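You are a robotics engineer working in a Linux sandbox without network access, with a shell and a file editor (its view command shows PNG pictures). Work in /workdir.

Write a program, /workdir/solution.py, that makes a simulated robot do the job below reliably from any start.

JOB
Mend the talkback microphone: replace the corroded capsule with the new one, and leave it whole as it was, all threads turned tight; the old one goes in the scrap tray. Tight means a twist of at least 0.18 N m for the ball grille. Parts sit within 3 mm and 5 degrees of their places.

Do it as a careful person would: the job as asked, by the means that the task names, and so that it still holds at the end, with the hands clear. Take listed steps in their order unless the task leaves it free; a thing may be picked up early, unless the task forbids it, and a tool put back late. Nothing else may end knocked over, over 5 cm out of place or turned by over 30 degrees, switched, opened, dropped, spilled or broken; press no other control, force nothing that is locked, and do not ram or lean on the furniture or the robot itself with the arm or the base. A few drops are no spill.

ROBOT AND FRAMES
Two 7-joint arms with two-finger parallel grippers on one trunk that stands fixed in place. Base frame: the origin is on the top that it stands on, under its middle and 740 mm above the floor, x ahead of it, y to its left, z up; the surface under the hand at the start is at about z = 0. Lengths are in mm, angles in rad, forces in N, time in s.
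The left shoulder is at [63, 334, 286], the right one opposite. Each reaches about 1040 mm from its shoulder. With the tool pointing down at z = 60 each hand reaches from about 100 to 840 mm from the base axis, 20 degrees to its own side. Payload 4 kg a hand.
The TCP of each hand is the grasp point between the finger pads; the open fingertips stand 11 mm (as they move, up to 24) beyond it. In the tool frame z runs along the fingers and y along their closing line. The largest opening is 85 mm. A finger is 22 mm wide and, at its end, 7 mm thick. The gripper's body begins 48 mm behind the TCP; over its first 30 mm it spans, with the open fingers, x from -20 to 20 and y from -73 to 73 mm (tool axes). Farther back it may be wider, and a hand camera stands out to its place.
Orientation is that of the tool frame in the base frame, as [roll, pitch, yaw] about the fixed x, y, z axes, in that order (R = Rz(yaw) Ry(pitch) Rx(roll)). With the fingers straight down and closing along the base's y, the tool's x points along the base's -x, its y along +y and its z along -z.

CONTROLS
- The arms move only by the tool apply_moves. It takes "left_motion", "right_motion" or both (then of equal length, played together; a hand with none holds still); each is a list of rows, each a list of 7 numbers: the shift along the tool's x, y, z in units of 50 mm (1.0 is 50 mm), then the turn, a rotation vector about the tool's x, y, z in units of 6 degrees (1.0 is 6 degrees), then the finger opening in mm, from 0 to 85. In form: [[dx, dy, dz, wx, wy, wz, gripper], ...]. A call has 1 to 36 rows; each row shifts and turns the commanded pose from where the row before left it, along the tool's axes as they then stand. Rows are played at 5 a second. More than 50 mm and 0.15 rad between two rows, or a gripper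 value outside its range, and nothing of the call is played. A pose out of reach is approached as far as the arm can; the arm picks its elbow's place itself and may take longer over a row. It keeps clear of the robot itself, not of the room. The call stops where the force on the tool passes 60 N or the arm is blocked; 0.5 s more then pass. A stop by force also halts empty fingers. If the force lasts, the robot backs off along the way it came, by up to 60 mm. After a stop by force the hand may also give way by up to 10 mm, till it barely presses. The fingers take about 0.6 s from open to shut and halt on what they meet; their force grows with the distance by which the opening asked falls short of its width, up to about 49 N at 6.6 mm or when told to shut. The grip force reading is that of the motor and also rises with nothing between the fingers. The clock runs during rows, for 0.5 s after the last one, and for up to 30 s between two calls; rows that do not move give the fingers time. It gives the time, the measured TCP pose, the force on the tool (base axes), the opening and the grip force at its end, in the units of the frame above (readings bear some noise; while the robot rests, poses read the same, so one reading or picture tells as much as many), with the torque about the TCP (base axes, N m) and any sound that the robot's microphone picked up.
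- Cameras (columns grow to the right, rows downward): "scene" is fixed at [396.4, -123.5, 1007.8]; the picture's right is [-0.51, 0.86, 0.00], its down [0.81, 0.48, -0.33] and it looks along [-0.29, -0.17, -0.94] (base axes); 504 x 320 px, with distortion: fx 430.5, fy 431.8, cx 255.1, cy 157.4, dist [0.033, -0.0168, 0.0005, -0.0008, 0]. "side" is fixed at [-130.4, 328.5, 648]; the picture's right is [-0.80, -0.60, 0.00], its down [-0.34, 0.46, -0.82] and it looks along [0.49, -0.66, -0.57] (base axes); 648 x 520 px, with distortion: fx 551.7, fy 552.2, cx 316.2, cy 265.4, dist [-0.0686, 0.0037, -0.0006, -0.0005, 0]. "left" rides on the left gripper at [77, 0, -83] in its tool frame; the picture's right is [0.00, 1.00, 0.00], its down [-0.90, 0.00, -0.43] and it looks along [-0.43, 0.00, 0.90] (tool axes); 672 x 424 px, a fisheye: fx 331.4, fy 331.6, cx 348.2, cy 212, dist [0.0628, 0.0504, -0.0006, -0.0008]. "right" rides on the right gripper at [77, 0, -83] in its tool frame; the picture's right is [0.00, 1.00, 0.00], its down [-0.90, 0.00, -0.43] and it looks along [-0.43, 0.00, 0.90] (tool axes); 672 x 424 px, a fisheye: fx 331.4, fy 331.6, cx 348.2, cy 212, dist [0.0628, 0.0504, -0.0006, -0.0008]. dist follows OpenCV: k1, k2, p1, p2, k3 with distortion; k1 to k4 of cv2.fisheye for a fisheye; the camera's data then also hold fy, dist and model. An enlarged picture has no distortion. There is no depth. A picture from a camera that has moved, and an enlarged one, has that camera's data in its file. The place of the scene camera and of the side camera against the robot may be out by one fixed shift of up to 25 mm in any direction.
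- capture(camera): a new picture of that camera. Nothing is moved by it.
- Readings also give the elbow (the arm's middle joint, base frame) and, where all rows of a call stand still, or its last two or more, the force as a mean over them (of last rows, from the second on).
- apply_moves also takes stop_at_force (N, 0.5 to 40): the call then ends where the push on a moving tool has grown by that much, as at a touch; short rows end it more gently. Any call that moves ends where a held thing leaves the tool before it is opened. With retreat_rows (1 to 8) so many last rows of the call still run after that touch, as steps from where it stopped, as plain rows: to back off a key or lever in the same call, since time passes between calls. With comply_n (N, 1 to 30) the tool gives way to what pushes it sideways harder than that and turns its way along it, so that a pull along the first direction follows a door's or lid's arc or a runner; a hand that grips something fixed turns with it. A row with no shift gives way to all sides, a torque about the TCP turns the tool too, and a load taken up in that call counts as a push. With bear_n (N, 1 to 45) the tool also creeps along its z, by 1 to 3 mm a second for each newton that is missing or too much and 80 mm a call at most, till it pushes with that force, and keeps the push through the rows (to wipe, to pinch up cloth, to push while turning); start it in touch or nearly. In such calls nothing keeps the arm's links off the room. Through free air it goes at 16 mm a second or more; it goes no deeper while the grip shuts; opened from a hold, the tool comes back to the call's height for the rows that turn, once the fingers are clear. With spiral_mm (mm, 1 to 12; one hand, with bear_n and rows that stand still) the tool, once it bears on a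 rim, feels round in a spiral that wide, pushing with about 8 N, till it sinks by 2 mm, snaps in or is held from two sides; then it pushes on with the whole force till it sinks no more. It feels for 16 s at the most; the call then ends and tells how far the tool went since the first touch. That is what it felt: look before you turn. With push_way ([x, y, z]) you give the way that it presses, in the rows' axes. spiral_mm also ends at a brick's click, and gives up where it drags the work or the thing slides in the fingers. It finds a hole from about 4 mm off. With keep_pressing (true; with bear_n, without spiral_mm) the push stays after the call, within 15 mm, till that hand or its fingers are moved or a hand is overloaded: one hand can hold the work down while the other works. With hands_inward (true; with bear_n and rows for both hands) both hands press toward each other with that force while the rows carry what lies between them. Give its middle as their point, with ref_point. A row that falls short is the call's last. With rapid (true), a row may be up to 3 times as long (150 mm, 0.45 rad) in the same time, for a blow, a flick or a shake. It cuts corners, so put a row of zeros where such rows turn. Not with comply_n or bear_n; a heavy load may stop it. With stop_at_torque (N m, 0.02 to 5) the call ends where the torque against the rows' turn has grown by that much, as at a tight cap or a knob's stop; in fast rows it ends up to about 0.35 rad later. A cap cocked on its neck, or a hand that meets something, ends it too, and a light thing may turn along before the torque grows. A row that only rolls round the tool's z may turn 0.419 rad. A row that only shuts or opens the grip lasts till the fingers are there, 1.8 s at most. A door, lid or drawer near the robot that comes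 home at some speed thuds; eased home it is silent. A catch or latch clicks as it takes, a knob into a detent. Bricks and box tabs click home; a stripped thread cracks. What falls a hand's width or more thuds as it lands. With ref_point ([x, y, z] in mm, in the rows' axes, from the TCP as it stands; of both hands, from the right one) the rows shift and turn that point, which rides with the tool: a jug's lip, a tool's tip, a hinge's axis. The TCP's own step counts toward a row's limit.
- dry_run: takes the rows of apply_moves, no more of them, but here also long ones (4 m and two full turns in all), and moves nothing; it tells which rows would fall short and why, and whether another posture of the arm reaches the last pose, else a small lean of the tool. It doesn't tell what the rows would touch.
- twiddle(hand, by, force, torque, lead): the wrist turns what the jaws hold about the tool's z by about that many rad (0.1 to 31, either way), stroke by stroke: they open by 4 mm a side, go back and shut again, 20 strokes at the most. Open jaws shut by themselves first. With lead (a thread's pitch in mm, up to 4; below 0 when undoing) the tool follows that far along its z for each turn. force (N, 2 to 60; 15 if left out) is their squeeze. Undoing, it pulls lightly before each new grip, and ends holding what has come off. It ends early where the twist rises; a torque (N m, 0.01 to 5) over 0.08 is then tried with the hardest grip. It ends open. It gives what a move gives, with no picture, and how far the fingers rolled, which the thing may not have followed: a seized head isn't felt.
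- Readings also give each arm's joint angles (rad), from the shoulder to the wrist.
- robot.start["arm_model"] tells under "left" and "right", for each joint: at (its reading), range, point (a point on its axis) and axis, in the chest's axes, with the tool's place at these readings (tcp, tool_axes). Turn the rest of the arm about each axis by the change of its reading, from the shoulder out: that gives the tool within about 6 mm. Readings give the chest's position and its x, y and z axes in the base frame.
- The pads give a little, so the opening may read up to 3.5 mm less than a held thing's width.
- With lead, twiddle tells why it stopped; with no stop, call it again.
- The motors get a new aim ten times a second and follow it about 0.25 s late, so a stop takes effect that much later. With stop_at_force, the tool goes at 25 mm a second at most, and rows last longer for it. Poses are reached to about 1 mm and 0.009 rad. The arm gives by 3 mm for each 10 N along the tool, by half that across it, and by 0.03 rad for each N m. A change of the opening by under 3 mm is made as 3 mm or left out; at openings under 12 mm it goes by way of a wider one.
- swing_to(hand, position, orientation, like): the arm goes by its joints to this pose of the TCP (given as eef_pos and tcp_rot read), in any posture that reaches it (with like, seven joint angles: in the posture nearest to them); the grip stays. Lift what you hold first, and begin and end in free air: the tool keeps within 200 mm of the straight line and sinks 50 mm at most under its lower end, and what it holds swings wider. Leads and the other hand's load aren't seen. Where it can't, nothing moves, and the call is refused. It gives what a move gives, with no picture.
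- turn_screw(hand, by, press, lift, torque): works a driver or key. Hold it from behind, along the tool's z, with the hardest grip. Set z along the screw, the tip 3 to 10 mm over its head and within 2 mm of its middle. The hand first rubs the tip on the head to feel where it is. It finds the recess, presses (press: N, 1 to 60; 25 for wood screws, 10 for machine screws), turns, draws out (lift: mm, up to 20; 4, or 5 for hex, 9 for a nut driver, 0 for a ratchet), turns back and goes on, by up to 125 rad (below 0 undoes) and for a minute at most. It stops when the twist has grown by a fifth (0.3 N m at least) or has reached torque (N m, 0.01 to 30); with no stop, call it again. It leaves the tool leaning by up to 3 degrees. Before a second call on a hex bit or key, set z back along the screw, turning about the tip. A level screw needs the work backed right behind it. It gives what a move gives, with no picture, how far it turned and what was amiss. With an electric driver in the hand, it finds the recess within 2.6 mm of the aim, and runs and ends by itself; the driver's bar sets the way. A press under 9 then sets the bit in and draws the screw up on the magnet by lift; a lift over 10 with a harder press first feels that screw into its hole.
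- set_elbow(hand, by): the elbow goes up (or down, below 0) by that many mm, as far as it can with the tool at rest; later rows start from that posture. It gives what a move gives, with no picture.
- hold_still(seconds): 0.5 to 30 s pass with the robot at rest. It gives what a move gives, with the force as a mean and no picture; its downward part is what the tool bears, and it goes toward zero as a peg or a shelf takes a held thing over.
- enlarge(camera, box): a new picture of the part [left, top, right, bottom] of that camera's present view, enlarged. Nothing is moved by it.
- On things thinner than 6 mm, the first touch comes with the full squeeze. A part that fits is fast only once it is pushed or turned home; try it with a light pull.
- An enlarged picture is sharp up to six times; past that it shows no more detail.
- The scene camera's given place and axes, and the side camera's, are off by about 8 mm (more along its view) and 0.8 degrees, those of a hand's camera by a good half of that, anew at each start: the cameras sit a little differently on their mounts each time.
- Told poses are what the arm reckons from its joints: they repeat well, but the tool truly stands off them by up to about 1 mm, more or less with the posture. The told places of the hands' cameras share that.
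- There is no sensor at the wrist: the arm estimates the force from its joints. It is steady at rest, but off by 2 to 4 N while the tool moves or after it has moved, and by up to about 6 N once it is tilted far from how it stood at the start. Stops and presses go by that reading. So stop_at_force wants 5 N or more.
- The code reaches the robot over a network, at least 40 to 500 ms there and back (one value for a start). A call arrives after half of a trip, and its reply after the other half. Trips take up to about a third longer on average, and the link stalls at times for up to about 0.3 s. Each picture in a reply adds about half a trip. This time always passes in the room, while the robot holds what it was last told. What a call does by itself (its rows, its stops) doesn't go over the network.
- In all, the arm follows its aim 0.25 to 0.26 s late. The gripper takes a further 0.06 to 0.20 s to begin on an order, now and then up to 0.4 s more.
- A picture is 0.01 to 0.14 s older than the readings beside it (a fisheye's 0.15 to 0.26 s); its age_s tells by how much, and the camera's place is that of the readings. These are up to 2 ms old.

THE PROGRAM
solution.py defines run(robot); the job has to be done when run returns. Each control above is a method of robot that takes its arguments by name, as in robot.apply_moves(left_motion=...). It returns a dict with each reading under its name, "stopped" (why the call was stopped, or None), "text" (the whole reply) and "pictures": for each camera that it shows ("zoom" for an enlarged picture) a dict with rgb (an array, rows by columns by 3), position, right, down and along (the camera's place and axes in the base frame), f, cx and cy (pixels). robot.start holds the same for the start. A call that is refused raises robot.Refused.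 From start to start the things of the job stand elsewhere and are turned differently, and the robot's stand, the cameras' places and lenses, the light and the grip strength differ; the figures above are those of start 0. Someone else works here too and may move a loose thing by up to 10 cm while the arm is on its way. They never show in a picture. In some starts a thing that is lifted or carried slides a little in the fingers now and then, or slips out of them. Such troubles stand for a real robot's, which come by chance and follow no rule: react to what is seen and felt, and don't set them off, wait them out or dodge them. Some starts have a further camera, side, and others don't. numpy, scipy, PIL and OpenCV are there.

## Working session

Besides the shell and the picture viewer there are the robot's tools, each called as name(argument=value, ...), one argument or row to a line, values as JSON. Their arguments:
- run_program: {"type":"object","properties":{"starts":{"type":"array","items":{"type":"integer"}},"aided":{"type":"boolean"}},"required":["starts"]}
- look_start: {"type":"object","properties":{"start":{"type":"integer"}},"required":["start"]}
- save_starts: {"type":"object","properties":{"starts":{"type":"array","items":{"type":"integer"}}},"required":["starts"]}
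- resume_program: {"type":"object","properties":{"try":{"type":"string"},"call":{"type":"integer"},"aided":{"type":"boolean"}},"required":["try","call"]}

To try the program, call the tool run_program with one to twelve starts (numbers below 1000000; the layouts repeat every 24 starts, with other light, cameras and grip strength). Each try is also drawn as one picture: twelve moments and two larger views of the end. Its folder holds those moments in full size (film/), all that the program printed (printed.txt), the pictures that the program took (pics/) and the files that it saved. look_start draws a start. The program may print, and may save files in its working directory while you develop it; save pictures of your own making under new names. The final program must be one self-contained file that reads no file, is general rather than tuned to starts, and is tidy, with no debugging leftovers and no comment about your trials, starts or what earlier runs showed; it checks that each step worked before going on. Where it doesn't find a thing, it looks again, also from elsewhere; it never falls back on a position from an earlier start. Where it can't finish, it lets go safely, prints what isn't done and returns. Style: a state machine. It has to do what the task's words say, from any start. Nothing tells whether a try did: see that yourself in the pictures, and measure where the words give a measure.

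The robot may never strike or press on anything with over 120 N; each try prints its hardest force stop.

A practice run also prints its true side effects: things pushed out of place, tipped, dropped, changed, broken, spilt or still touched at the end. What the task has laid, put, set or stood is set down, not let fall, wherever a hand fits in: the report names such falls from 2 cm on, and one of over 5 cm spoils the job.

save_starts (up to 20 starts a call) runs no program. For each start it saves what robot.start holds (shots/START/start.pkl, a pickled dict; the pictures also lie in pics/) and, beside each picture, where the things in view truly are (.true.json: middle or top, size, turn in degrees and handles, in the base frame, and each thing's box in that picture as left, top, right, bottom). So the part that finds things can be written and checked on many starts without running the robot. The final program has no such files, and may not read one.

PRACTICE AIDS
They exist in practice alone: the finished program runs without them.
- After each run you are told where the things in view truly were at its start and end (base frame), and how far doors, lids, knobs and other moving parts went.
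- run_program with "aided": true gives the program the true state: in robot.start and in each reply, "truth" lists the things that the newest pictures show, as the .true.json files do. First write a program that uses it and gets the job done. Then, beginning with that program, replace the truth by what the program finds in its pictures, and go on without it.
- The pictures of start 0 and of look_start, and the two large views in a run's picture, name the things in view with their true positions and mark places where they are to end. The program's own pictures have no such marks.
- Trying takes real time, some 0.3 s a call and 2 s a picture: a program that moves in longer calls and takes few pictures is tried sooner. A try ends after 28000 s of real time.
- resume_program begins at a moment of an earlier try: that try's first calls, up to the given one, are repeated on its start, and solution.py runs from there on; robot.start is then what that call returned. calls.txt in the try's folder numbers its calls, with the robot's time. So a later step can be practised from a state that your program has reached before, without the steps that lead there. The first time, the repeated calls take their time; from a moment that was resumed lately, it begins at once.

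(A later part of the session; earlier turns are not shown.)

```bash
cd /workdir; ls -la . src dev runs; cat src/10_head.py src/12_view.py src/14_shapes.py
```

```text
.:
total 88
drwxr-xr-x  9 agent agent  4096 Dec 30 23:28 .
drwxr-xr-x 22 root  root   4096 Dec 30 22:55 ..
drwxr-xr-x  2 agent agent  4096 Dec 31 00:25 dev
-rw-r--r--  1 agent agent   840 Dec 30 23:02 mont.py
drwxr-xr-x  2 agent agent  4096 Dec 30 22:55 pics
drwxr-xr-x 23 agent agent  4096 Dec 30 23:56 runs
drwxr-xr-x 36 agent agent  4096 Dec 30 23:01 shots
-rw-r--r--  1 agent agent 41225 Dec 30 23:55 solution.py
drwxr-xr-x  2 agent agent  4096 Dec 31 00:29 src
drwxr-xr-x  3 agent agent  4096 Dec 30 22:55 start0
-rw-r--r--  1 agent agent   695 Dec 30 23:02 tab.py
drwxr-xr-x  2 agent agent  4096 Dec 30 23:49 v

dev:
total 128
drwxr-xr-x 2 agent agent  4096 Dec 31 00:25 .
drwxr-xr-x 9 agent agent  4096 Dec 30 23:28 ..
-rw-r--r-- 1 agent agent 22451 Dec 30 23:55 aided_job.py
-rw-r--r-- 1 agent agent  1096 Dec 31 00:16 data.py
-rw-r--r-- 1 agent agent   755 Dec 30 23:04 e1.py
-rw-r--r-- 1 agent agent   849 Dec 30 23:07 e2.py
-rw-r--r-- 1 agent agent  1331 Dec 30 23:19 e3.py
-rw-r--r-- 1 agent agent  1108 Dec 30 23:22 e4.py
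-rw-r--r-- 1 agent agent  1588 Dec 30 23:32 e5.py
-rw-r--r-- 1 agent agent   797 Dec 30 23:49 e6.py
-rw-r--r-- 1 agent agent  1654 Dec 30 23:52 e7.py
-rw-r--r-- 1 agent agent   755 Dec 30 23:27 geo.py
-rw-r--r-- 1 agent agent   949 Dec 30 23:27 geo2.py
-rw-r--r-- 1 agent agent   845 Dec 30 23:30 geo3.py
-rw-r--r-- 1 agent agent    91 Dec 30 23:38 mk_aided.sh
-rw-r--r-- 1 agent agent  3844 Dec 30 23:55 mock.py
-rw-r--r-- 1 agent agent  1547 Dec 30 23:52 model5.py
-rw-r--r-- 1 agent agent  1038 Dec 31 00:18 mounts.pkl
-rw-r--r-- 1 agent agent   943 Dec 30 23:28 ov.py
-rwxr-xr-x 1 agent agent   186 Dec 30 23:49 pr.sh
-rw-r--r-- 1 agent agent  1515 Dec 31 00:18 t_cal.py
-rw-r--r-- 1 agent agent  1222 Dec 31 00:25 t_cand.py
-rw-r--r-- 1 agent agent  1192 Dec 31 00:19 t_cap.py
-rw-r--r-- 1 agent agent  1086 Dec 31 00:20 t_face.py
-rw-r--r-- 1 agent agent  1996 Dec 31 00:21 t_survey.py
-rw-r--r-- 1 agent agent   576 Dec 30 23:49 views.py
-rw-r--r-- 1 agent agent  3189 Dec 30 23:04 xlib.py

runs:
total 92
drwxr-xr-x 23 agent agent 4096 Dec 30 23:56 .
drwxr-xr-x  9 agent agent 4096 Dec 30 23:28 ..
drwxr-xr-x  4 agent agent 4096 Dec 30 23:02 004_start3
drwxr-xr-x  4 agent agent 4096 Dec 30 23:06 005_start3
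drwxr-xr-x  4 agent agent 4096 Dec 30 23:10 006_start3
drwxr-xr-x  4 agent agent 4096 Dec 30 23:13 007_start3
drwxr-xr-x  4 agent agent 4096 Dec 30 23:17 008_start3
drwxr-xr-x  4 agent agent 4096 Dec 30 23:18 009_start3
drwxr-xr-x  4 agent agent 4096 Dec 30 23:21 010_start3
drwxr-xr-x  4 agent agent 4096 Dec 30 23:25 011_start3
drwxr-xr-x  4 agent agent 4096 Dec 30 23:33 012_start3
drwxr-xr-x  4 agent agent 4096 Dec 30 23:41 013_start5
drwxr-xr-x  4 agent agent 4096 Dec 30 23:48 014_start5
drwxr-xr-x  4 agent agent 4096 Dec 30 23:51 015_start5
drwxr-xr-x  4 agent agent 4096 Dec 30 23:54 016_start5
drwxr-xr-x  4 agent agent 4096 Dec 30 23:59 017_start13
drwxr-xr-x  4 agent agent 4096 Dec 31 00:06 017_start24
drwxr-xr-x  4 agent agent 4096 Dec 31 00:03 017_start25
drwxr-xr-x  4 agent agent 4096 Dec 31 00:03 017_start26
drwxr-xr-x  4 agent agent 4096 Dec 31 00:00 017_start28
drwxr-xr-x  4 agent agent 4096 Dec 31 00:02 017_start30
drwxr-xr-x  4 agent agent 4096 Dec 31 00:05 017_start34
drwxr-xr-x  4 agent agent 4096 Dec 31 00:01 017_start35

src:
total 56
drwxr-xr-x 2 agent agent  4096 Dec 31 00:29 .
drwxr-xr-x 9 agent agent  4096 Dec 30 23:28 ..
-rw-r--r-- 1 agent agent  3228 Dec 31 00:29 10_head.py
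-rw-r--r-- 1 agent agent  6864 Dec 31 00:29 12_view.py
-rw-r--r-- 1 agent agent  3285 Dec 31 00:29 14_shapes.py
-rw-r--r-- 1 agent agent 10194 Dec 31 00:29 20_kin.py
-rw-r--r-- 1 agent agent  7225 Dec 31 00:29 25_things.py
-rw-r--r-- 1 agent agent 10399 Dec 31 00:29 30_arm.py
"""Replace the corroded capsule of the talkback microphone.

The hand cameras find the things by fitting their outlines to the pictures, and a state machine
takes the steps. Lengths are in mm, angles in rad and forces in N, in the robot's base frame.
"""
import math
from collections import Counter
from dataclasses import dataclass
from enum import Enum, auto

import cv2
import numpy as np
from scipy.ndimage import map_coordinates
from scipy.spatial.distance import cdist
from scipy.spatial.transform import Rotation

HANDS = ("left", "right")
UP = np.array([0.0, 0.0, 1.0])
DOWN = np.diag([-1.0, 1.0, -1.0])  # fingers down, closing along y, camera toward the robot
YAWS = np.radians(np.arange(-180, 180, 15))
OPEN, SHUT = 85.0, 0.0
ROW_SHIFT, ROW_TURN = 50.0, math.radians(6)  # the units of a row of apply_moves

# The microphone: its base, the threaded boss with the socket, the middle of the ball grille.
BASE_R, BASE_H = 60.0, 11.0
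BOSS_Z, BOSS_R, SOCKET_R = 136.0, 15.0, 7.25
BALL_Z, BALL_R, BALL_ABOVE_FOOT = 157.0, 27.1, 29.0
THREAD_PITCH, THREAD_DEPTH = 1.0, 3.0
# A capsule: a body with a white face in a flat rim at one end and a stub at the other.
CAPSULE_R, BODY_H, STUB_R, STUB_H = 11.5, 26.0, 6.7, 7.0
FACE_R, RIM_R, FACE_OVER_RIM = 9.2, 10.5, 0.25
CAPSULE_H, FACE_Z = BODY_H + STUB_H, BOSS_Z + BODY_H
# What stands round about.
TRAY_SIZE, TRAY_FLOOR, CLUTTER_H = (130.0, 100.0, 25.0), 4.0, 14.0
LEAFLET_W, LEAFLET_H, LEAFLET_D, LEAFLET_LEAN = 420.0, 287.0, 145.0, math.radians(20)


class Trouble(Exception):
    """A step did not work out; the state machine looks again and decides."""


def require(condition, otherwise):
    if not condition:
        raise Trouble(otherwise)


def unit(v):
    return v / np.linalg.norm(v, axis=-1, keepdims=True)


def turn(axis, angle):
    """Rotation matrices about one unit axis, for one angle or an array of them."""
    k = np.cross(np.eye(3), axis)
    angle = np.asarray(angle, float)[..., None, None]
    return np.eye(3) + np.sin(angle) * k + (1 - np.cos(angle)) * (k @ k)


def heading(yaw, tilt=0.0):
    """The level direction of this yaw, turned about y so that x rises by the tilt."""
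    return np.stack([np.cos(yaw) * np.cos(tilt), np.sin(yaw), np.cos(yaw) * np.sin(tilt)], -1)


def at_height(point, z):
    point = np.asarray(point, float)
    return np.stack(np.broadcast_arrays(point[..., 0], point[..., 1], z), -1)


def apart(a, b):
    """The level distance between points."""
    return np.linalg.norm(a[..., :2] - b[..., :2], axis=-1)


def grid(*ranges):
    return np.stack(np.meshgrid(*ranges, indexing="ij"), -1).reshape(-1, len(ranges))


def around(value, span, step):
    return value + np.arange(-span, span + step / 2, step)


def square(middle, span, step):
    return around(middle[0], span, step), around(middle[1], span, step)


def leaning(rot, leans, yaws=YAWS[::2]):
    """The orientation at many yaws and leaned to all sides (by degrees); and each one's lean."""
    table = [(lean, side) for lean in np.radians(leans) for side in (YAWS[::3] if lean else [0.0])]
    rots = [turn(heading(side), lean) @ turn(UP, yaws) @ rot for lean, side in table]
    return np.concatenate(rots), np.repeat(np.array(table)[:, 0], len(yaws))


# ---------------------------------------------------------------- pictures and outlines

# A tint weighs the logarithms of red, green, blue and of how busy the picture is. It is scaled
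# so that what it names stands out from the usual background by one or more.
TEAL, GREY = np.array([-2.0, 0, 2, 0]), np.array([-4.0, 0, 4, 0])
GOLD, RED = np.array([0.0, 5, -5, 0]), np.array([3.0, -3, 0, 0])
DARK, MESH = np.array([-1.0, -1, 0, 0]), np.array([0.0, 0, 0, 1])


class View:
    """A picture and its camera, set right by the error of the mount (shift and turn)."""

    def __init__(self, picture, mount):
        self.picture = picture
        told = np.array([picture["right"], picture["down"], picture["along"]])
        self.eye = picture["position"] + mount[:3] @ told
        self.axes = Rotation.from_rotvec(mount[3:]).as_matrix() @ told
        colours = np.log(cv2.GaussianBlur(np.float32(picture["rgb"]), (0, 0), 0.8) + 12)
        slope = np.linalg.norm(np.dstack(np.gradient(colours, axis=(0, 1))), axis=2)
        self.colours = np.dstack([colours, np.log(cv2.GaussianBlur(slope, (0, 0), 1.0) + 0.01)])

    def project(self, points):
        picture = self.picture
        x, y, z = np.moveaxis((points - self.eye) @ self.axes.T, -1, 0)
        if picture.get("model") == "fisheye":
            off = np.hypot(x, y) + 1e-9
            angle = np.minimum(np.arctan2(off, z), 1.4)
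            scale = angle * np.polyval([*picture["dist"][::-1], 1], angle ** 2) / off
        else:
            scale = 1 / np.maximum(z, 1)
        return (picture["cx"] + picture["f"] * x * scale,
                picture["cy"] + picture.get("fy", picture["f"]) * y * scale)

    def sample(self, points):
        """The log colours that the points show; NaN outside the picture."""
        u, v = (np.float32(c).reshape(len(points), -1) for c in self.project(points))
        colours = cv2.remap(self.colours, u, v, cv2.INTER_LINEAR, borderValue=(np.nan,) * 4)
        return colours.reshape(*points.shape[:-1], 4)


def edge(points, tangents, inside, eye, tint):
    """A piece of outline: its points, their outward normals as seen from the eye, its tint."""
    normals = unit(np.cross(tangents, eye - points))
    normals *= np.sign((normals * (points - inside[:, None])).sum(-1, keepdims=True))
    return points, normals, np.tile(tint, (points.shape[1], 1))


def arc(middle, first, second, radius, angles):
    cos, sin = np.cos(angles)[:, None], np.sin(angles)[:, None]
    first, second = first[:, None], second[:, None]
    return middle[:, None] + radius * (cos * first + sin * second), cos * second - sin * first


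def ring(middle, normal, radius, eye, tint):
    first = unit(np.cross(normal + 0 * middle, [0.6, 0.8, 0.013]))
    angles = np.linspace(0, math.tau, 72, endpoint=False)
    return [edge(*arc(middle, first, np.cross(normal, first), radius, angles), middle, eye, tint)]


def ball(middle, radius, eye, tint):
    line = eye - middle
    share = radius ** 2 / (line ** 2).sum(-1, keepdims=True)
    return ring(middle + share * line, unit(line), (radius * np.sqrt(1 - share))[:, None], eye, tint)


def segment(start, end, inside, eye, tint, count):
    line = (end - start)[:, None]
    return edge(start[:, None] + np.linspace(0.1, 0.9, count)[:, None] * line, line, inside, eye, tint)


def barrel(start, end, radius, eye, tint, count):
    """The side of a cylinder that faces the eye: two straight edges and two half rims."""
    middle = (start + end) / 2
    side = unit(np.cross(end - start, eye - middle))
    front = unit(np.cross(side, end - start))
    angles = np.linspace(0.4, math.pi - 0.4, count)
    inside = middle + radius * front
    return ([segment(start + s * side, end + s * side, middle, eye, tint, count) for s in (-radius, radius)]
            + [edge(*arc(rim, side, front, radius, angles), inside, eye, tint) for rim in (start, end)])


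def trace(view, outline, guesses):
    return [np.concatenate(part, -2) for part in zip(*outline(guesses, view))]


def agreement(views, outline, guesses, reach):
    """For each guess, the share of its outline that the pictures bear out within reach."""
    scores = []
    for view in views:
        for batch in np.array_split(guesses, 1 + len(guesses) // 2000):
            points, normals, tints = trace(view, outline, batch)
            step = view.sample(points - reach * normals) - view.sample(points + reach * normals)
            scores.append(np.nan_to_num(np.clip((step * tints).sum(-1), -1, 1)).mean(1))
    return np.concatenate(scores).reshape(len(views), -1).mean(0)


def refine(views, outline, guess, reach, spread):
    """Draw the outline onto the nearest edges; spread is how far each value may be off."""
    best, spread = guess, np.broadcast_to(spread, guess.shape)
    for width in np.geomspace(reach, min(reach / 2, 0.8), 7):
        offsets, rows = np.linspace(-1.25, 1.25, 41) * width, []
        for view in views:
            points, normals, tints = trace(view, outline, np.vstack([best, best + np.diag(spread) / 1e3]))
            profile = view.sample(points[0, :, None] + offsets[:, None] * normals[0, :, None])
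            sums = np.cumsum((profile * tints[:, None]).sum(-1), 1)
            step = np.nan_to_num(2 * sums[:, 4:-4] - sums[:, :-8] - sums[:, 8:]) / 4
            peak = np.maximum(step - 0.7 * step.max(1, keepdims=True), 0) ** 2 + 1e-12
            gaps = peak @ (offsets[4:-4] + offsets[21] / 2) / peak.sum(1)
            slopes = 1e3 * ((points[1:] - points[0]) * normals[0]).sum(-1)
            rows.append(np.vstack([gaps, np.clip(step.max(1), 0, 1) ** 2, slopes]))
        gaps, trust, *slopes = np.hstack(rows)
        slopes, change = np.array(slopes), np.zeros(len(best))
        for scale in width / np.array([1, 2, 4, 6, 6]):
            weighted = slopes * trust / (scale ** 2 + (gaps - change @ slopes) ** 2)
            change = np.linalg.solve(weighted @ slopes.T + np.eye(len(best)),
                                     weighted @ gaps + (guess - best) / spread)
        best = best + change * spread
    return best


def peaks(views, outline, guesses, reach, count):
    """The best guesses that differ from each other, the best first."""
    scores, found = agreement(views, outline, guesses, reach), []
    for _ in range(count):
        found.append(guesses[np.argmax(scores)])
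        scores[np.linalg.norm(guesses[:, :2] - found[-1][:2], axis=1) < 5 * reach] = -1
    return found


def fit(views, outline, guesses, reach, spread, count=1):
    """Refine the best guesses; give the best result and how well the pictures bear it out."""
    results = np.array([refine(views, outline, guess, 1.5 * reach, spread)
                        for guess in peaks(views, outline, guesses, reach, count)])
    scores = agreement(views, outline, results, reach / 2)
    return results[np.argmax(scores)], scores.max()


# ---------------------------------------------------------------- the outlines of the things
# Each takes many guesses, one to a row, and the view in which they are to be drawn.

def base_outline(guess, view):
    """x, y of the microphone."""
    return ring(at_height(guess, BASE_H), UP, BASE_R, view.eye, TEAL)


def tray_outline(guess, view):
    """x, y, yaw."""
    middle, parts = at_height(guess, 0), []
    for quarter in range(4):
        out = heading(guess[:, 2] + quarter * math.pi / 2)
        wall = middle + out * TRAY_SIZE[quarter % 2] / 2
        hidden = ((view.eye - wall) * out).sum(1, keepdims=True) < 0
        top, half = hidden * TRAY_SIZE[2] * UP, np.cross(UP, out) * TRAY_SIZE[1 - quarter % 2] / 2
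        parts.append(segment(wall + top - half, wall + top + half, middle + top, view.eye, RED, 8))
    return parts


def leaflet_outline(guess, view):
    """x, y of the middle of its lower edge, and the way in which it leans."""
    foot, back = at_height(guess, 0), heading(guess[:, 2])
    half = np.cross(UP, back) * LEAFLET_W / 2
    rise = (UP + back * math.tan(LEAFLET_LEAN)) * LEAFLET_H / 3
    lines = ((foot - half, foot + half, 24), (foot - half, foot - half + rise, 6),
             (foot + half, foot + half + rise, 6))
    return [segment(start, end, foot + rise, view.eye, GREY, count) for start, end, count in lines]


def blob_outline(radius, tint):
    """x, y of anything roundish that rests on the bench."""
    return lambda guess, view: ball(at_height(guess, radius), radius, view.eye, tint)


def grille_outline(guess, view):
    """x, y, z of the middle of its ball."""
    return ball(guess[:, :3], BALL_R, view.eye, MESH)


def socket_outline(guess, view):
    """x, y, z of its mouth."""
    return ring(guess, UP, SOCKET_R, view.eye, DARK)


def capsule_outline(tint):
    """x, y, z of its middle; yaw and tilt of its axis."""
    def outline(guess, view):
        axis = heading(guess[:, 3], guess[:, 4])
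        face, shoulder, tip = (guess[:, :3] + (depth - CAPSULE_H / 2) * axis
                               for depth in (FACE_OVER_RIM, BODY_H, CAPSULE_H))
        stub = barrel(shoulder, tip, STUB_R, view.eye, DARK, 6)
        return barrel(face, shoulder, CAPSULE_R, view.eye, tint, 10) + stub[:2] + stub[3:]
    return outline


def face_outline(origin=np.zeros(3), axes=np.eye(3)):
    """x, y, z of the new capsule's face; yaw and tilt of its axis; all in the given frame."""
    def outline(guess, view):
        face, axis = origin + guess[:, :3] @ axes.T, heading(guess[:, 3], guess[:, 4]) @ axes.T
        return (ring(face, axis, FACE_R, view.eye, -GOLD)
                + ring(face + FACE_OVER_RIM * axis, axis, RIM_R, view.eye, -DARK))
    return outline


def mount_outline(guess, view):
    """x, y of the whole microphone; how far its ball seems aside; the camera mount's error."""
    eye = view.eye + guess[:, 4:7] @ view.axes
    back = view.axes.T @ Rotation.from_rotvec(-guess[:, 7:]).as_matrix() @ view.axes
    parts = (ring(at_height(guess, BASE_H), UP, BASE_R, eye[0], TEAL)
             + ball(at_height(guess[:, :2] + guess[:, 2:4], BALL_Z), BALL_R, eye[0], MESH))
    return [(view.eye + (points - eye[:, None]) @ back, normals @ back, tints)
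            for points, normals, tints in parts]
```

```bash
cd /workdir; cat src/20_kin.py src/25_things.py
```

```text
# ---------------------------------------------------------------- arms and the space round them


def finger_reach(opening):
    """How far the fingertips stand beyond the TCP at this opening."""
    return math.sqrt(57.5 ** 2 - (opening / 2 - 5.7) ** 2) - 33.0


def hand_balls(opening):
    """The hand, as balls (x, y, z, radius) in the tool frame."""
    y, tip = opening / 2, finger_reach(opening)
    finger = [(8, y + 3.5, tip - 3.5, 4), (0, y + 3.5, tip - 3.5, 4), (7, y + 5, tip - 12, 6),
              (5, y + 7, tip - 23, 8), (5, y + 9, tip - 35, 10), (8, y + 19, tip - 50, 13),
              (8, (y + 72) / 2, tip / 2 - 60, 13), (8, 54, -74, 13), (0, 24, -68, 21)]
    balls = {(sx * x, sy * y, z, r) for x, y, z, r in finger for sx in (-1, 1) for sy in (-1, 1)}
    rest = [(0, 0, -95, 40), (0, 0, -130, 42), (0, 0, -170, 47), (0, 0, -215, 47), (0, 0, -260, 50),
            (55, 0, -98, 16), (84, 0, -97, 27), (58, 24, -160, 28), (58, -24, -160, 28)]
    return np.array(sorted(balls) + rest, float)


def spun(balls):
    """The balls that cover a hand at any roll."""
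    return np.concatenate([np.column_stack([balls[:, :3] @ rot, balls[:, 3]])
                           for rot in turn(UP, YAWS[::3])])


class Kinematics:
    """Forward and inverse kinematics of one arm, for many postures at once."""

    def __init__(self, model, chest):
        axes, points = unit(np.array(model["axis"], float)), np.array(model["point"]) + chest
        rot, shift = np.eye(3), np.zeros(3)
        self.axes, self.points = np.zeros((7, 3)), np.zeros((7, 3))
        for i in range(7):
            self.axes[i], self.points[i] = rot @ axes[i], rot @ points[i] + shift
            back = turn(axes[i], -model["at"][i])
            shift, rot = shift + rot @ (points[i] - back @ points[i]), rot @ back
        self.tcp = rot @ (np.array(model["tcp"]) + chest) + shift
        self.tool = Rotation.from_matrix(rot @ np.array(model["tool_axes"]).T).as_matrix()
        self.low, self.high = np.array(model["range"], float).T
        self.shoulder = at_height(self.points[0], self.points[1, 2])
        self.column = pillar(self.shoulder, 52, self.shoulder[2] + 50)
        self.upper, self.fore, self.hand = np.diff([*self.points[1::2, 2], self.tcp[2]])

    def forward(self, q):
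        """Joint points, joint axes, TCP and tool axes for postures q (n by 7)."""
        rot, shift = np.broadcast_to(np.eye(3), (len(q), 3, 3)), np.zeros((len(q), 3))
        points, axes = [], []
        for i in range(7):
            points.append(rot @ self.points[i] + shift)
            axes.append(rot @ self.axes[i])
            rot = rot @ turn(self.axes[i], q[:, i])
            shift = points[-1] - rot @ self.points[i]
        return np.stack(points, 1), np.stack(axes, 1), rot @ self.tcp + shift, rot @ self.tool

    def follow(self, q, pos, rot, steps=5):
        """The postures nearest to q that reach the poses, and whether they do."""
        for step in range(steps + 1):
            points, axes, tcp, tool = self.forward(q)
            twist = Rotation.from_matrix(rot @ tool.transpose(0, 2, 1)).as_rotvec()
            error = np.concatenate([(pos - tcp) / 300, twist], 1)
            if step == steps:
                return q, np.abs(error).max(1) < 3e-3
            jac = np.concatenate([np.cross(axes, tcp[:, None] - points) / 300, axes], 2)
            gram = jac.transpose(0, 2, 1) @ jac + 1e-3 * np.eye(6)
            q = q + np.clip((jac @ np.linalg.solve(gram, error[..., None]))[..., 0], -0.4, 0.4)

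    def postures(self, pos, rot):
        """Postures for many poses: the index of the pose, the posture, the elbow's swivel."""
        swivels = np.radians(np.arange(-100, 101, 20))
        line = pos - self.hand * rot[:, :, 2] - self.shoulder
        span = np.linalg.norm(line, axis=1)
        bend = (span ** 2 - self.upper ** 2 - self.fore ** 2) / (2 * self.upper * self.fore)
        index = np.repeat(np.flatnonzero(np.abs(bend) < 0.99), len(swivels))
        swivel = np.resize(swivels, len(index))
        line, span, bend = line[index], span[index, None], np.arccos(bend[index])
        along = line / span
        side = unit(np.cross(UP, along) + [1e-9, 0, 0])
        out = np.cos(swivel)[:, None] * np.cross(along, side) + np.sin(swivel)[:, None] * side
        run = (self.upper ** 2 - self.fore ** 2 + span ** 2) / (2 * span)
        upper = unit(run * along + np.sqrt(self.upper ** 2 - run ** 2) * out)
        hinge = unit(np.cross(upper, line))
        elbow = np.stack([np.cross(hinge, upper), hinge, upper], 2)
        wrist = (elbow @ turn(np.eye(3)[1], bend)).transpose(0, 2, 1) @ rot[index] @ self.tool.T

        def euler(m, sign):
            return np.stack([np.arctan2(sign * m[:, 1, 2], sign * m[:, 0, 2]),
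                             sign * np.arccos(np.clip(m[:, 2, 2], -1, 1)),
                             np.arctan2(sign * m[:, 2, 1], -sign * m[:, 2, 0])], 1)

        q = np.concatenate([np.column_stack([euler(elbow, a), bend, euler(wrist, b)])
                            for a in (1, -1) for b in (1, -1)]) * np.sign(self.axes.sum(1))
        keep = self.slack(q) > 0.05
        return np.tile(index, 4)[keep], q[keep], np.tile(swivel, 4)[keep]

    def slack(self, q):
        """The least distance of any joint from the end of its range."""
        return np.minimum(q - self.low, self.high - q).min(-1)

    def balls(self, q, hand):
        """Middles (n by k by 3) and radii of the balls that cover the arm and the hand."""
        points, _, tcp, tool = self.forward(q)
        shoulder, elbow, wrist = points[:, 1], points[:, 3], points[:, 5]
        links = [shoulder + (elbow - shoulder) * t for t in (0.25, 0.45, 0.65, 0.83, 1.0)]
        links += [elbow + (wrist - elbow) * t for t in (0.2, 0.4, 0.6, 0.8, 1.0)]
        radii = [60, 52, 52, 62, 72, 60, 48, 44, 52, 58]
        middles = np.concatenate([np.stack(links, 1), place_balls(hand, tcp, tool)], 1)
        return middles, np.concatenate([radii, hand[:, 3]])


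def place_balls(hand, pos, rot):
    return pos[:, None] + hand[:, :3] @ rot.transpose(0, 2, 1)


def pillar(middle, radius, top):
    """An obstacle is a function from points to their distance from it. This one is upright."""
    def distance(p):
        side = np.hypot(p[..., 0] - middle[0], p[..., 1] - middle[1]) - radius
        return np.maximum(side, p[..., 2] - top)
    return distance


def block(middle, yaw, size, hollow=False):
    def distance(p):
        local = np.abs((p - at_height(middle, 0)) @ turn(UP, yaw))
        side = (local[..., :2] - np.array(size[:2]) / 2).max(-1)
        return np.maximum(np.abs(side + 2) - 4 if hollow else side, p[..., 2] - size[2])
    return distance


def rod(start, end, radius):
    start, line = np.array(start, float), np.subtract(end, start)

    def distance(p):
        share = np.clip(((p - start) * line).sum(-1) / (line * line).sum(-1), 0, 1)
        return np.linalg.norm(p - start - share[..., None] * line, axis=-1) - radius
    return distance


def beads(middles, radii):
    def distance(p):
        return (cdist(p.reshape(-1, 3), middles) - radii).min(-1).reshape(p.shape[:-1])
    return distance


def leaflet_and_beyond(place):
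    """The leaning leaflet (x, y, yaw of its lower edge) and the workbench behind it."""
    def distance(p):
        x, y, z = np.moveaxis((p - at_height(place, 0)) @ turn(UP, place[2]), -1, 0)
        face = z * math.sin(LEAFLET_LEAN) - x * math.cos(LEAFLET_LEAN)
        sheet = np.maximum(np.maximum(face, np.abs(y) - LEAFLET_W / 2), z - LEAFLET_H)
        bench = np.maximum(LEAFLET_D - 25 - x, z - 190)
        return np.minimum(np.minimum(sheet, bench), np.maximum(LEAFLET_D + 110 - x, z - 620))
    return distance


def bench_top(p):
    return p[..., 2]


def unexplored(p):
    """Where anything may stand before the bench has been looked at."""
    x, z = p[..., 0], p[..., 2]
    return np.min([z - 200, np.maximum(280 - x, z - 300), np.maximum(610 - x, z - 600)], axis=0)


TRUNK = [pillar((0, 0), 55, 100), block((-18, 0), 0, (195, 56, 130)),
         rod((-17, 0, 120), (-190, 0, 800), 30)]


def clearance(middles, radii, obstacles):
    """The least gap between each set of balls and the obstacles."""
    return np.min([(obstacle(middles) - radii).min(-1) for obstacle in obstacles], axis=0)


def find_path(start, goal, free, low, high, rng):
    """A short chain of postures between two, found by growing two trees toward each other."""
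    def passable(a, b):
        return free(np.linspace(a, b, 3 + int(np.abs(a - b).max() / 0.03))).all()

    def grow(tree, target):
        """Extend the tree toward the target as far as the way is free."""
        near = min(tree, key=lambda chain: np.abs(chain[-1] - target).sum())
        steps = np.linspace(near[-1], target, 3 + int(np.abs(near[-1] - target).max() / 0.03))
        count = np.argmin(np.append(free(steps), False))
        if count < len(steps):
            count -= 2
        if count > 2:
            tree.append(near + [steps[count - 1]])
        return tree[-1], count == len(steps)

    if passable(start, goal):
        return [start, goal]
    trees = [[[start]], [[goal]]]
    for attempt in range(300):
        mine, other = trees[attempt % 2], trees[1 - attempt % 2]
        middle = start + (goal - start) * rng.random()
        chain, _ = grow(mine, np.clip(middle + rng.normal(0, 0.3 + attempt / 200, 7), low, high))
        rest, joined = grow(other, chain[-1])
        if joined:
            path = (chain + rest[-2::-1])[::1 - 2 * (attempt % 2)]
            for _ in range(40):
                if len(path) > 2:
                    i, j = sorted(rng.choice(len(path) - 1, 2, replace=False))
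                    a, b = (path[k] + (path[k + 1] - path[k]) * rng.random() for k in (i, j))
                    if passable(a, b):
                        path = path[:i + 1] + [a, b] + path[j + 1:]
            short = [start]
            while len(path) > 1:
                last = next((k for k in range(len(path) - 1, 1, -1)
                             if passable(path[0], path[k])), 1)
                path = path[last:]
                short.append(path[0])
            return short
    return None


# ---------------------------------------------------------------- the loose parts and the bench

class Part:
    """A part that gets carried. Its axis runs from the top (dome, face) to the foot."""

    def __init__(self, name):
        self.name = name
        self.middle = None  # where it was last known to be, when off the microphone
        self.axis = -UP
        self.lost = False

    def balls(self, middle, axis):
        return np.array([[*(middle + along * axis), radius] for along, radius in self.SHAPE])

    def grasps(self, yaws, pitches, rolls):
        """Tool poses that grip it, and their pitches and rolls. The camera faces the yaw."""
        table = grid(yaws, np.radians(pitches), np.radians(rolls))
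        rot = np.array([turn(UP, yaw + math.pi) @ Rotation.from_euler("yx", [-pitch, roll]).as_matrix()
                        @ DOWN for yaw, pitch, roll in table])
        reach = finger_reach(self.WIDTH)
        tips = grid((-11, 11), (-self.WIDTH / 2 - 9, self.WIDTH / 2 + 9), [reach])
        lowest = self.middle[2] - self.rest + 1.5 - (tips @ rot[:, 2].T).min(0)
        back = np.maximum((self.grip_point[2] - lowest) / rot[:, 2, 2], self.DEPTH)
        keep = back < reach - 4
        return (self.grip_point - back[:, None] * rot[:, :, 2])[keep], rot[keep], table[keep, 1:]


class Capsule(Part):
    WIDTH, OPENING, DEPTH, SIZE = 22.5, 40.0, 8.0, 13.0
    SHAPE = ((-6, 12.5), (2, 12), (10, 6.5))

    def __init__(self, name, tint):
        super().__init__(name)
        self.outline, self.blob_tint = capsule_outline(tint), 0.3 * tint + 0.4 * MESH

    @property
    def standing(self):
        return abs(self.axis[2]) > 0.7

    @property
    def rest(self):
        """The height of its middle over what it rests on."""
        return CAPSULE_H / 2 if self.standing else CAPSULE_R

    @property
    def grip_point(self):
        return self.middle + 6 * (UP if self.standing else -self.axis)

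    def guesses(self, near, span, step, floors):
        xs, ys = square(near, span, step)
        return np.concatenate([
            grid(xs, ys, np.add(floors, CAPSULE_R), YAWS, [0]),
            grid(xs, ys, np.add(floors, CAPSULE_H / 2), [0], [-math.pi / 2, math.pi / 2])])

    def measure(self, views, guesses, z_spread=0.01):
        pose, score = fit(views, self.outline, guesses, 2.0, [5, 5, z_spread, 0.2, 1e-3], 2)
        self.pose, self.middle, self.axis = pose, pose[:3], heading(*pose[3:])
        return score

    def yaws(self):
        """The ways to face it; the first has the camera on the side of the capsule's face."""
        return YAWS if self.standing else math.atan2(self.axis[1], self.axis[0]) + np.array([math.pi, 0])


class Grille(Part):
    WIDTH, OPENING, DEPTH, SIZE = 52.0, 75.0, 6.0, 26.0
    SHAPE = ((0, 27), (9, 20))
    outline, blob_tint, rest = staticmethod(grille_outline), 0.5 * GREY + 0.4 * MESH, BALL_ABOVE_FOOT

    @property
    def grip_point(self):
        return self.middle

    def guesses(self, near, span, step, floors):
        return grid(*square(near, span, step), np.add(floors, self.rest))

    def measure(self, views, guesses, z_spread=0.01):
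        self.pose, score = fit(views, self.outline, guesses, 2.0, [5, 5, z_spread], 2)
        self.middle = self.pose[:3]
        return score

    def yaws(self):
        return YAWS


class Bench:
    """What is known of the things on the bench."""

    def __init__(self):
        self.mic = self.tray = self.leaflet = None
        self.mic_top = Grille("ball grille").balls(BALL_Z * UP, -UP)
        self.grille = Grille("ball grille")
        self.old, self.new = Capsule("corroded capsule", 1.5 * DARK), Capsule("new capsule", GOLD)
        self.views = []

    @staticmethod
    def area(step):
        return np.arange(40, 480, step), np.arange(-650, 650, step)

    @staticmethod
    def search(views, outline, guesses, reach, spread, least):
        """The best fit in any one of the views, if it is good enough."""
        place, score = max((fit([view], outline, guesses, reach, spread, 3) for view in views),
                           key=lambda result: result[1])
        return place if score > least else None

    def find_mic(self, views):
        place = self.search(views, base_outline, grid(*self.area(8)), 6, 10, 0.55)
        return None if place is None else at_height(place, 0)

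    def find_tray(self, views):
        return self.search(views, tray_outline, grid(*self.area(12), YAWS[:12]), 9, [10, 10, 0.3], 0.6)

    def find_leaflet(self, views):
        guesses = grid(*self.area(12), np.radians(np.arange(-40, 41, 4)))
        return self.search(views, leaflet_outline, guesses, 9, [10, 20, 0.1], 0.6)

    def update(self, views):
        """Take in new wide views from a camera whose mount is known."""
        self.views = views
        self.leaflet = refine(views, leaflet_outline, self.leaflet, 14, [10, 5, 0.02])
        tray = self.find_tray(views)
        self.tray = self.tray if tray is None else tray

    def in_tray(self, point, margin):
        return block(self.tray, self.tray[2], TRAY_SIZE)(at_height(point, -50)) < margin

    def clutter(self, known):
        """Whatever no view shows as bare wood, apart from the known things, as a low obstacle."""
        cell = 2.0
        xs, ys = self.area(cell)
        cells = at_height(grid(xs, ys), CLUTTER_H / 2).reshape(len(xs), len(ys), 3)
        unknown = np.min([thing(cells) for thing in known], axis=0) > 5
        bare = ~unknown
        for view in self.views:
            shades = view.sample(cells)[..., :3] @ [[1, 0, 0], [-1, 1, 1], [0, -1, 0]]
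            usual = np.nanmedian(shades[unknown & (apart(cells, view.eye) < 300)], axis=0)
            bare |= (np.abs(shades - usual) < [0.14, 0.22, 1.2]).all(-1)
        bare = cv2.morphologyEx(np.uint8(bare), cv2.MORPH_CLOSE, np.ones((3, 3)))
        bare = cv2.morphologyEx(bare, cv2.MORPH_OPEN, np.ones((7, 7)))
        gaps = cv2.distanceTransform(bare, cv2.DIST_L2, 5) - cv2.distanceTransform(1 - bare, cv2.DIST_L2, 5)

        def distance(p):
            where = [(p[..., 0] - xs[0]) / cell, (p[..., 1] - ys[0]) / cell]
            return np.maximum(cell * map_coordinates(gaps, where, order=1), p[..., 2] - CLUTTER_H)
        return distance

    def obstacles(self, target=None):
        """All that a hand has to keep clear of, but for the part or the "mic" that it goes for."""
        things = [leaflet_and_beyond(self.leaflet), pillar(self.mic, BASE_R + 2, BASE_H + 3),
                  pillar(self.mic, 21, BOSS_Z - 8)]
        if target != "mic":
            things += [pillar(self.mic, BOSS_R, BOSS_Z),
                       beads(self.mic + self.mic_top[:, :3], self.mic_top[:, 3])]
        known = [*things, block(self.tray, self.tray[2], TRAY_SIZE)]
        for part in (self.grille, self.old, self.new):
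            if part.middle is not None and not part.lost:
                balls = part.balls(part.middle, part.axis)
                known.append(beads(at_height(balls, CLUTTER_H / 2), balls[:, 3] + 3))
                things += [] if part is target else [beads(balls[:, :3], balls[:, 3] + 3)]
        return [*things, block(self.tray, self.tray[2], TRAY_SIZE, hollow=True), self.clutter(known)]
```

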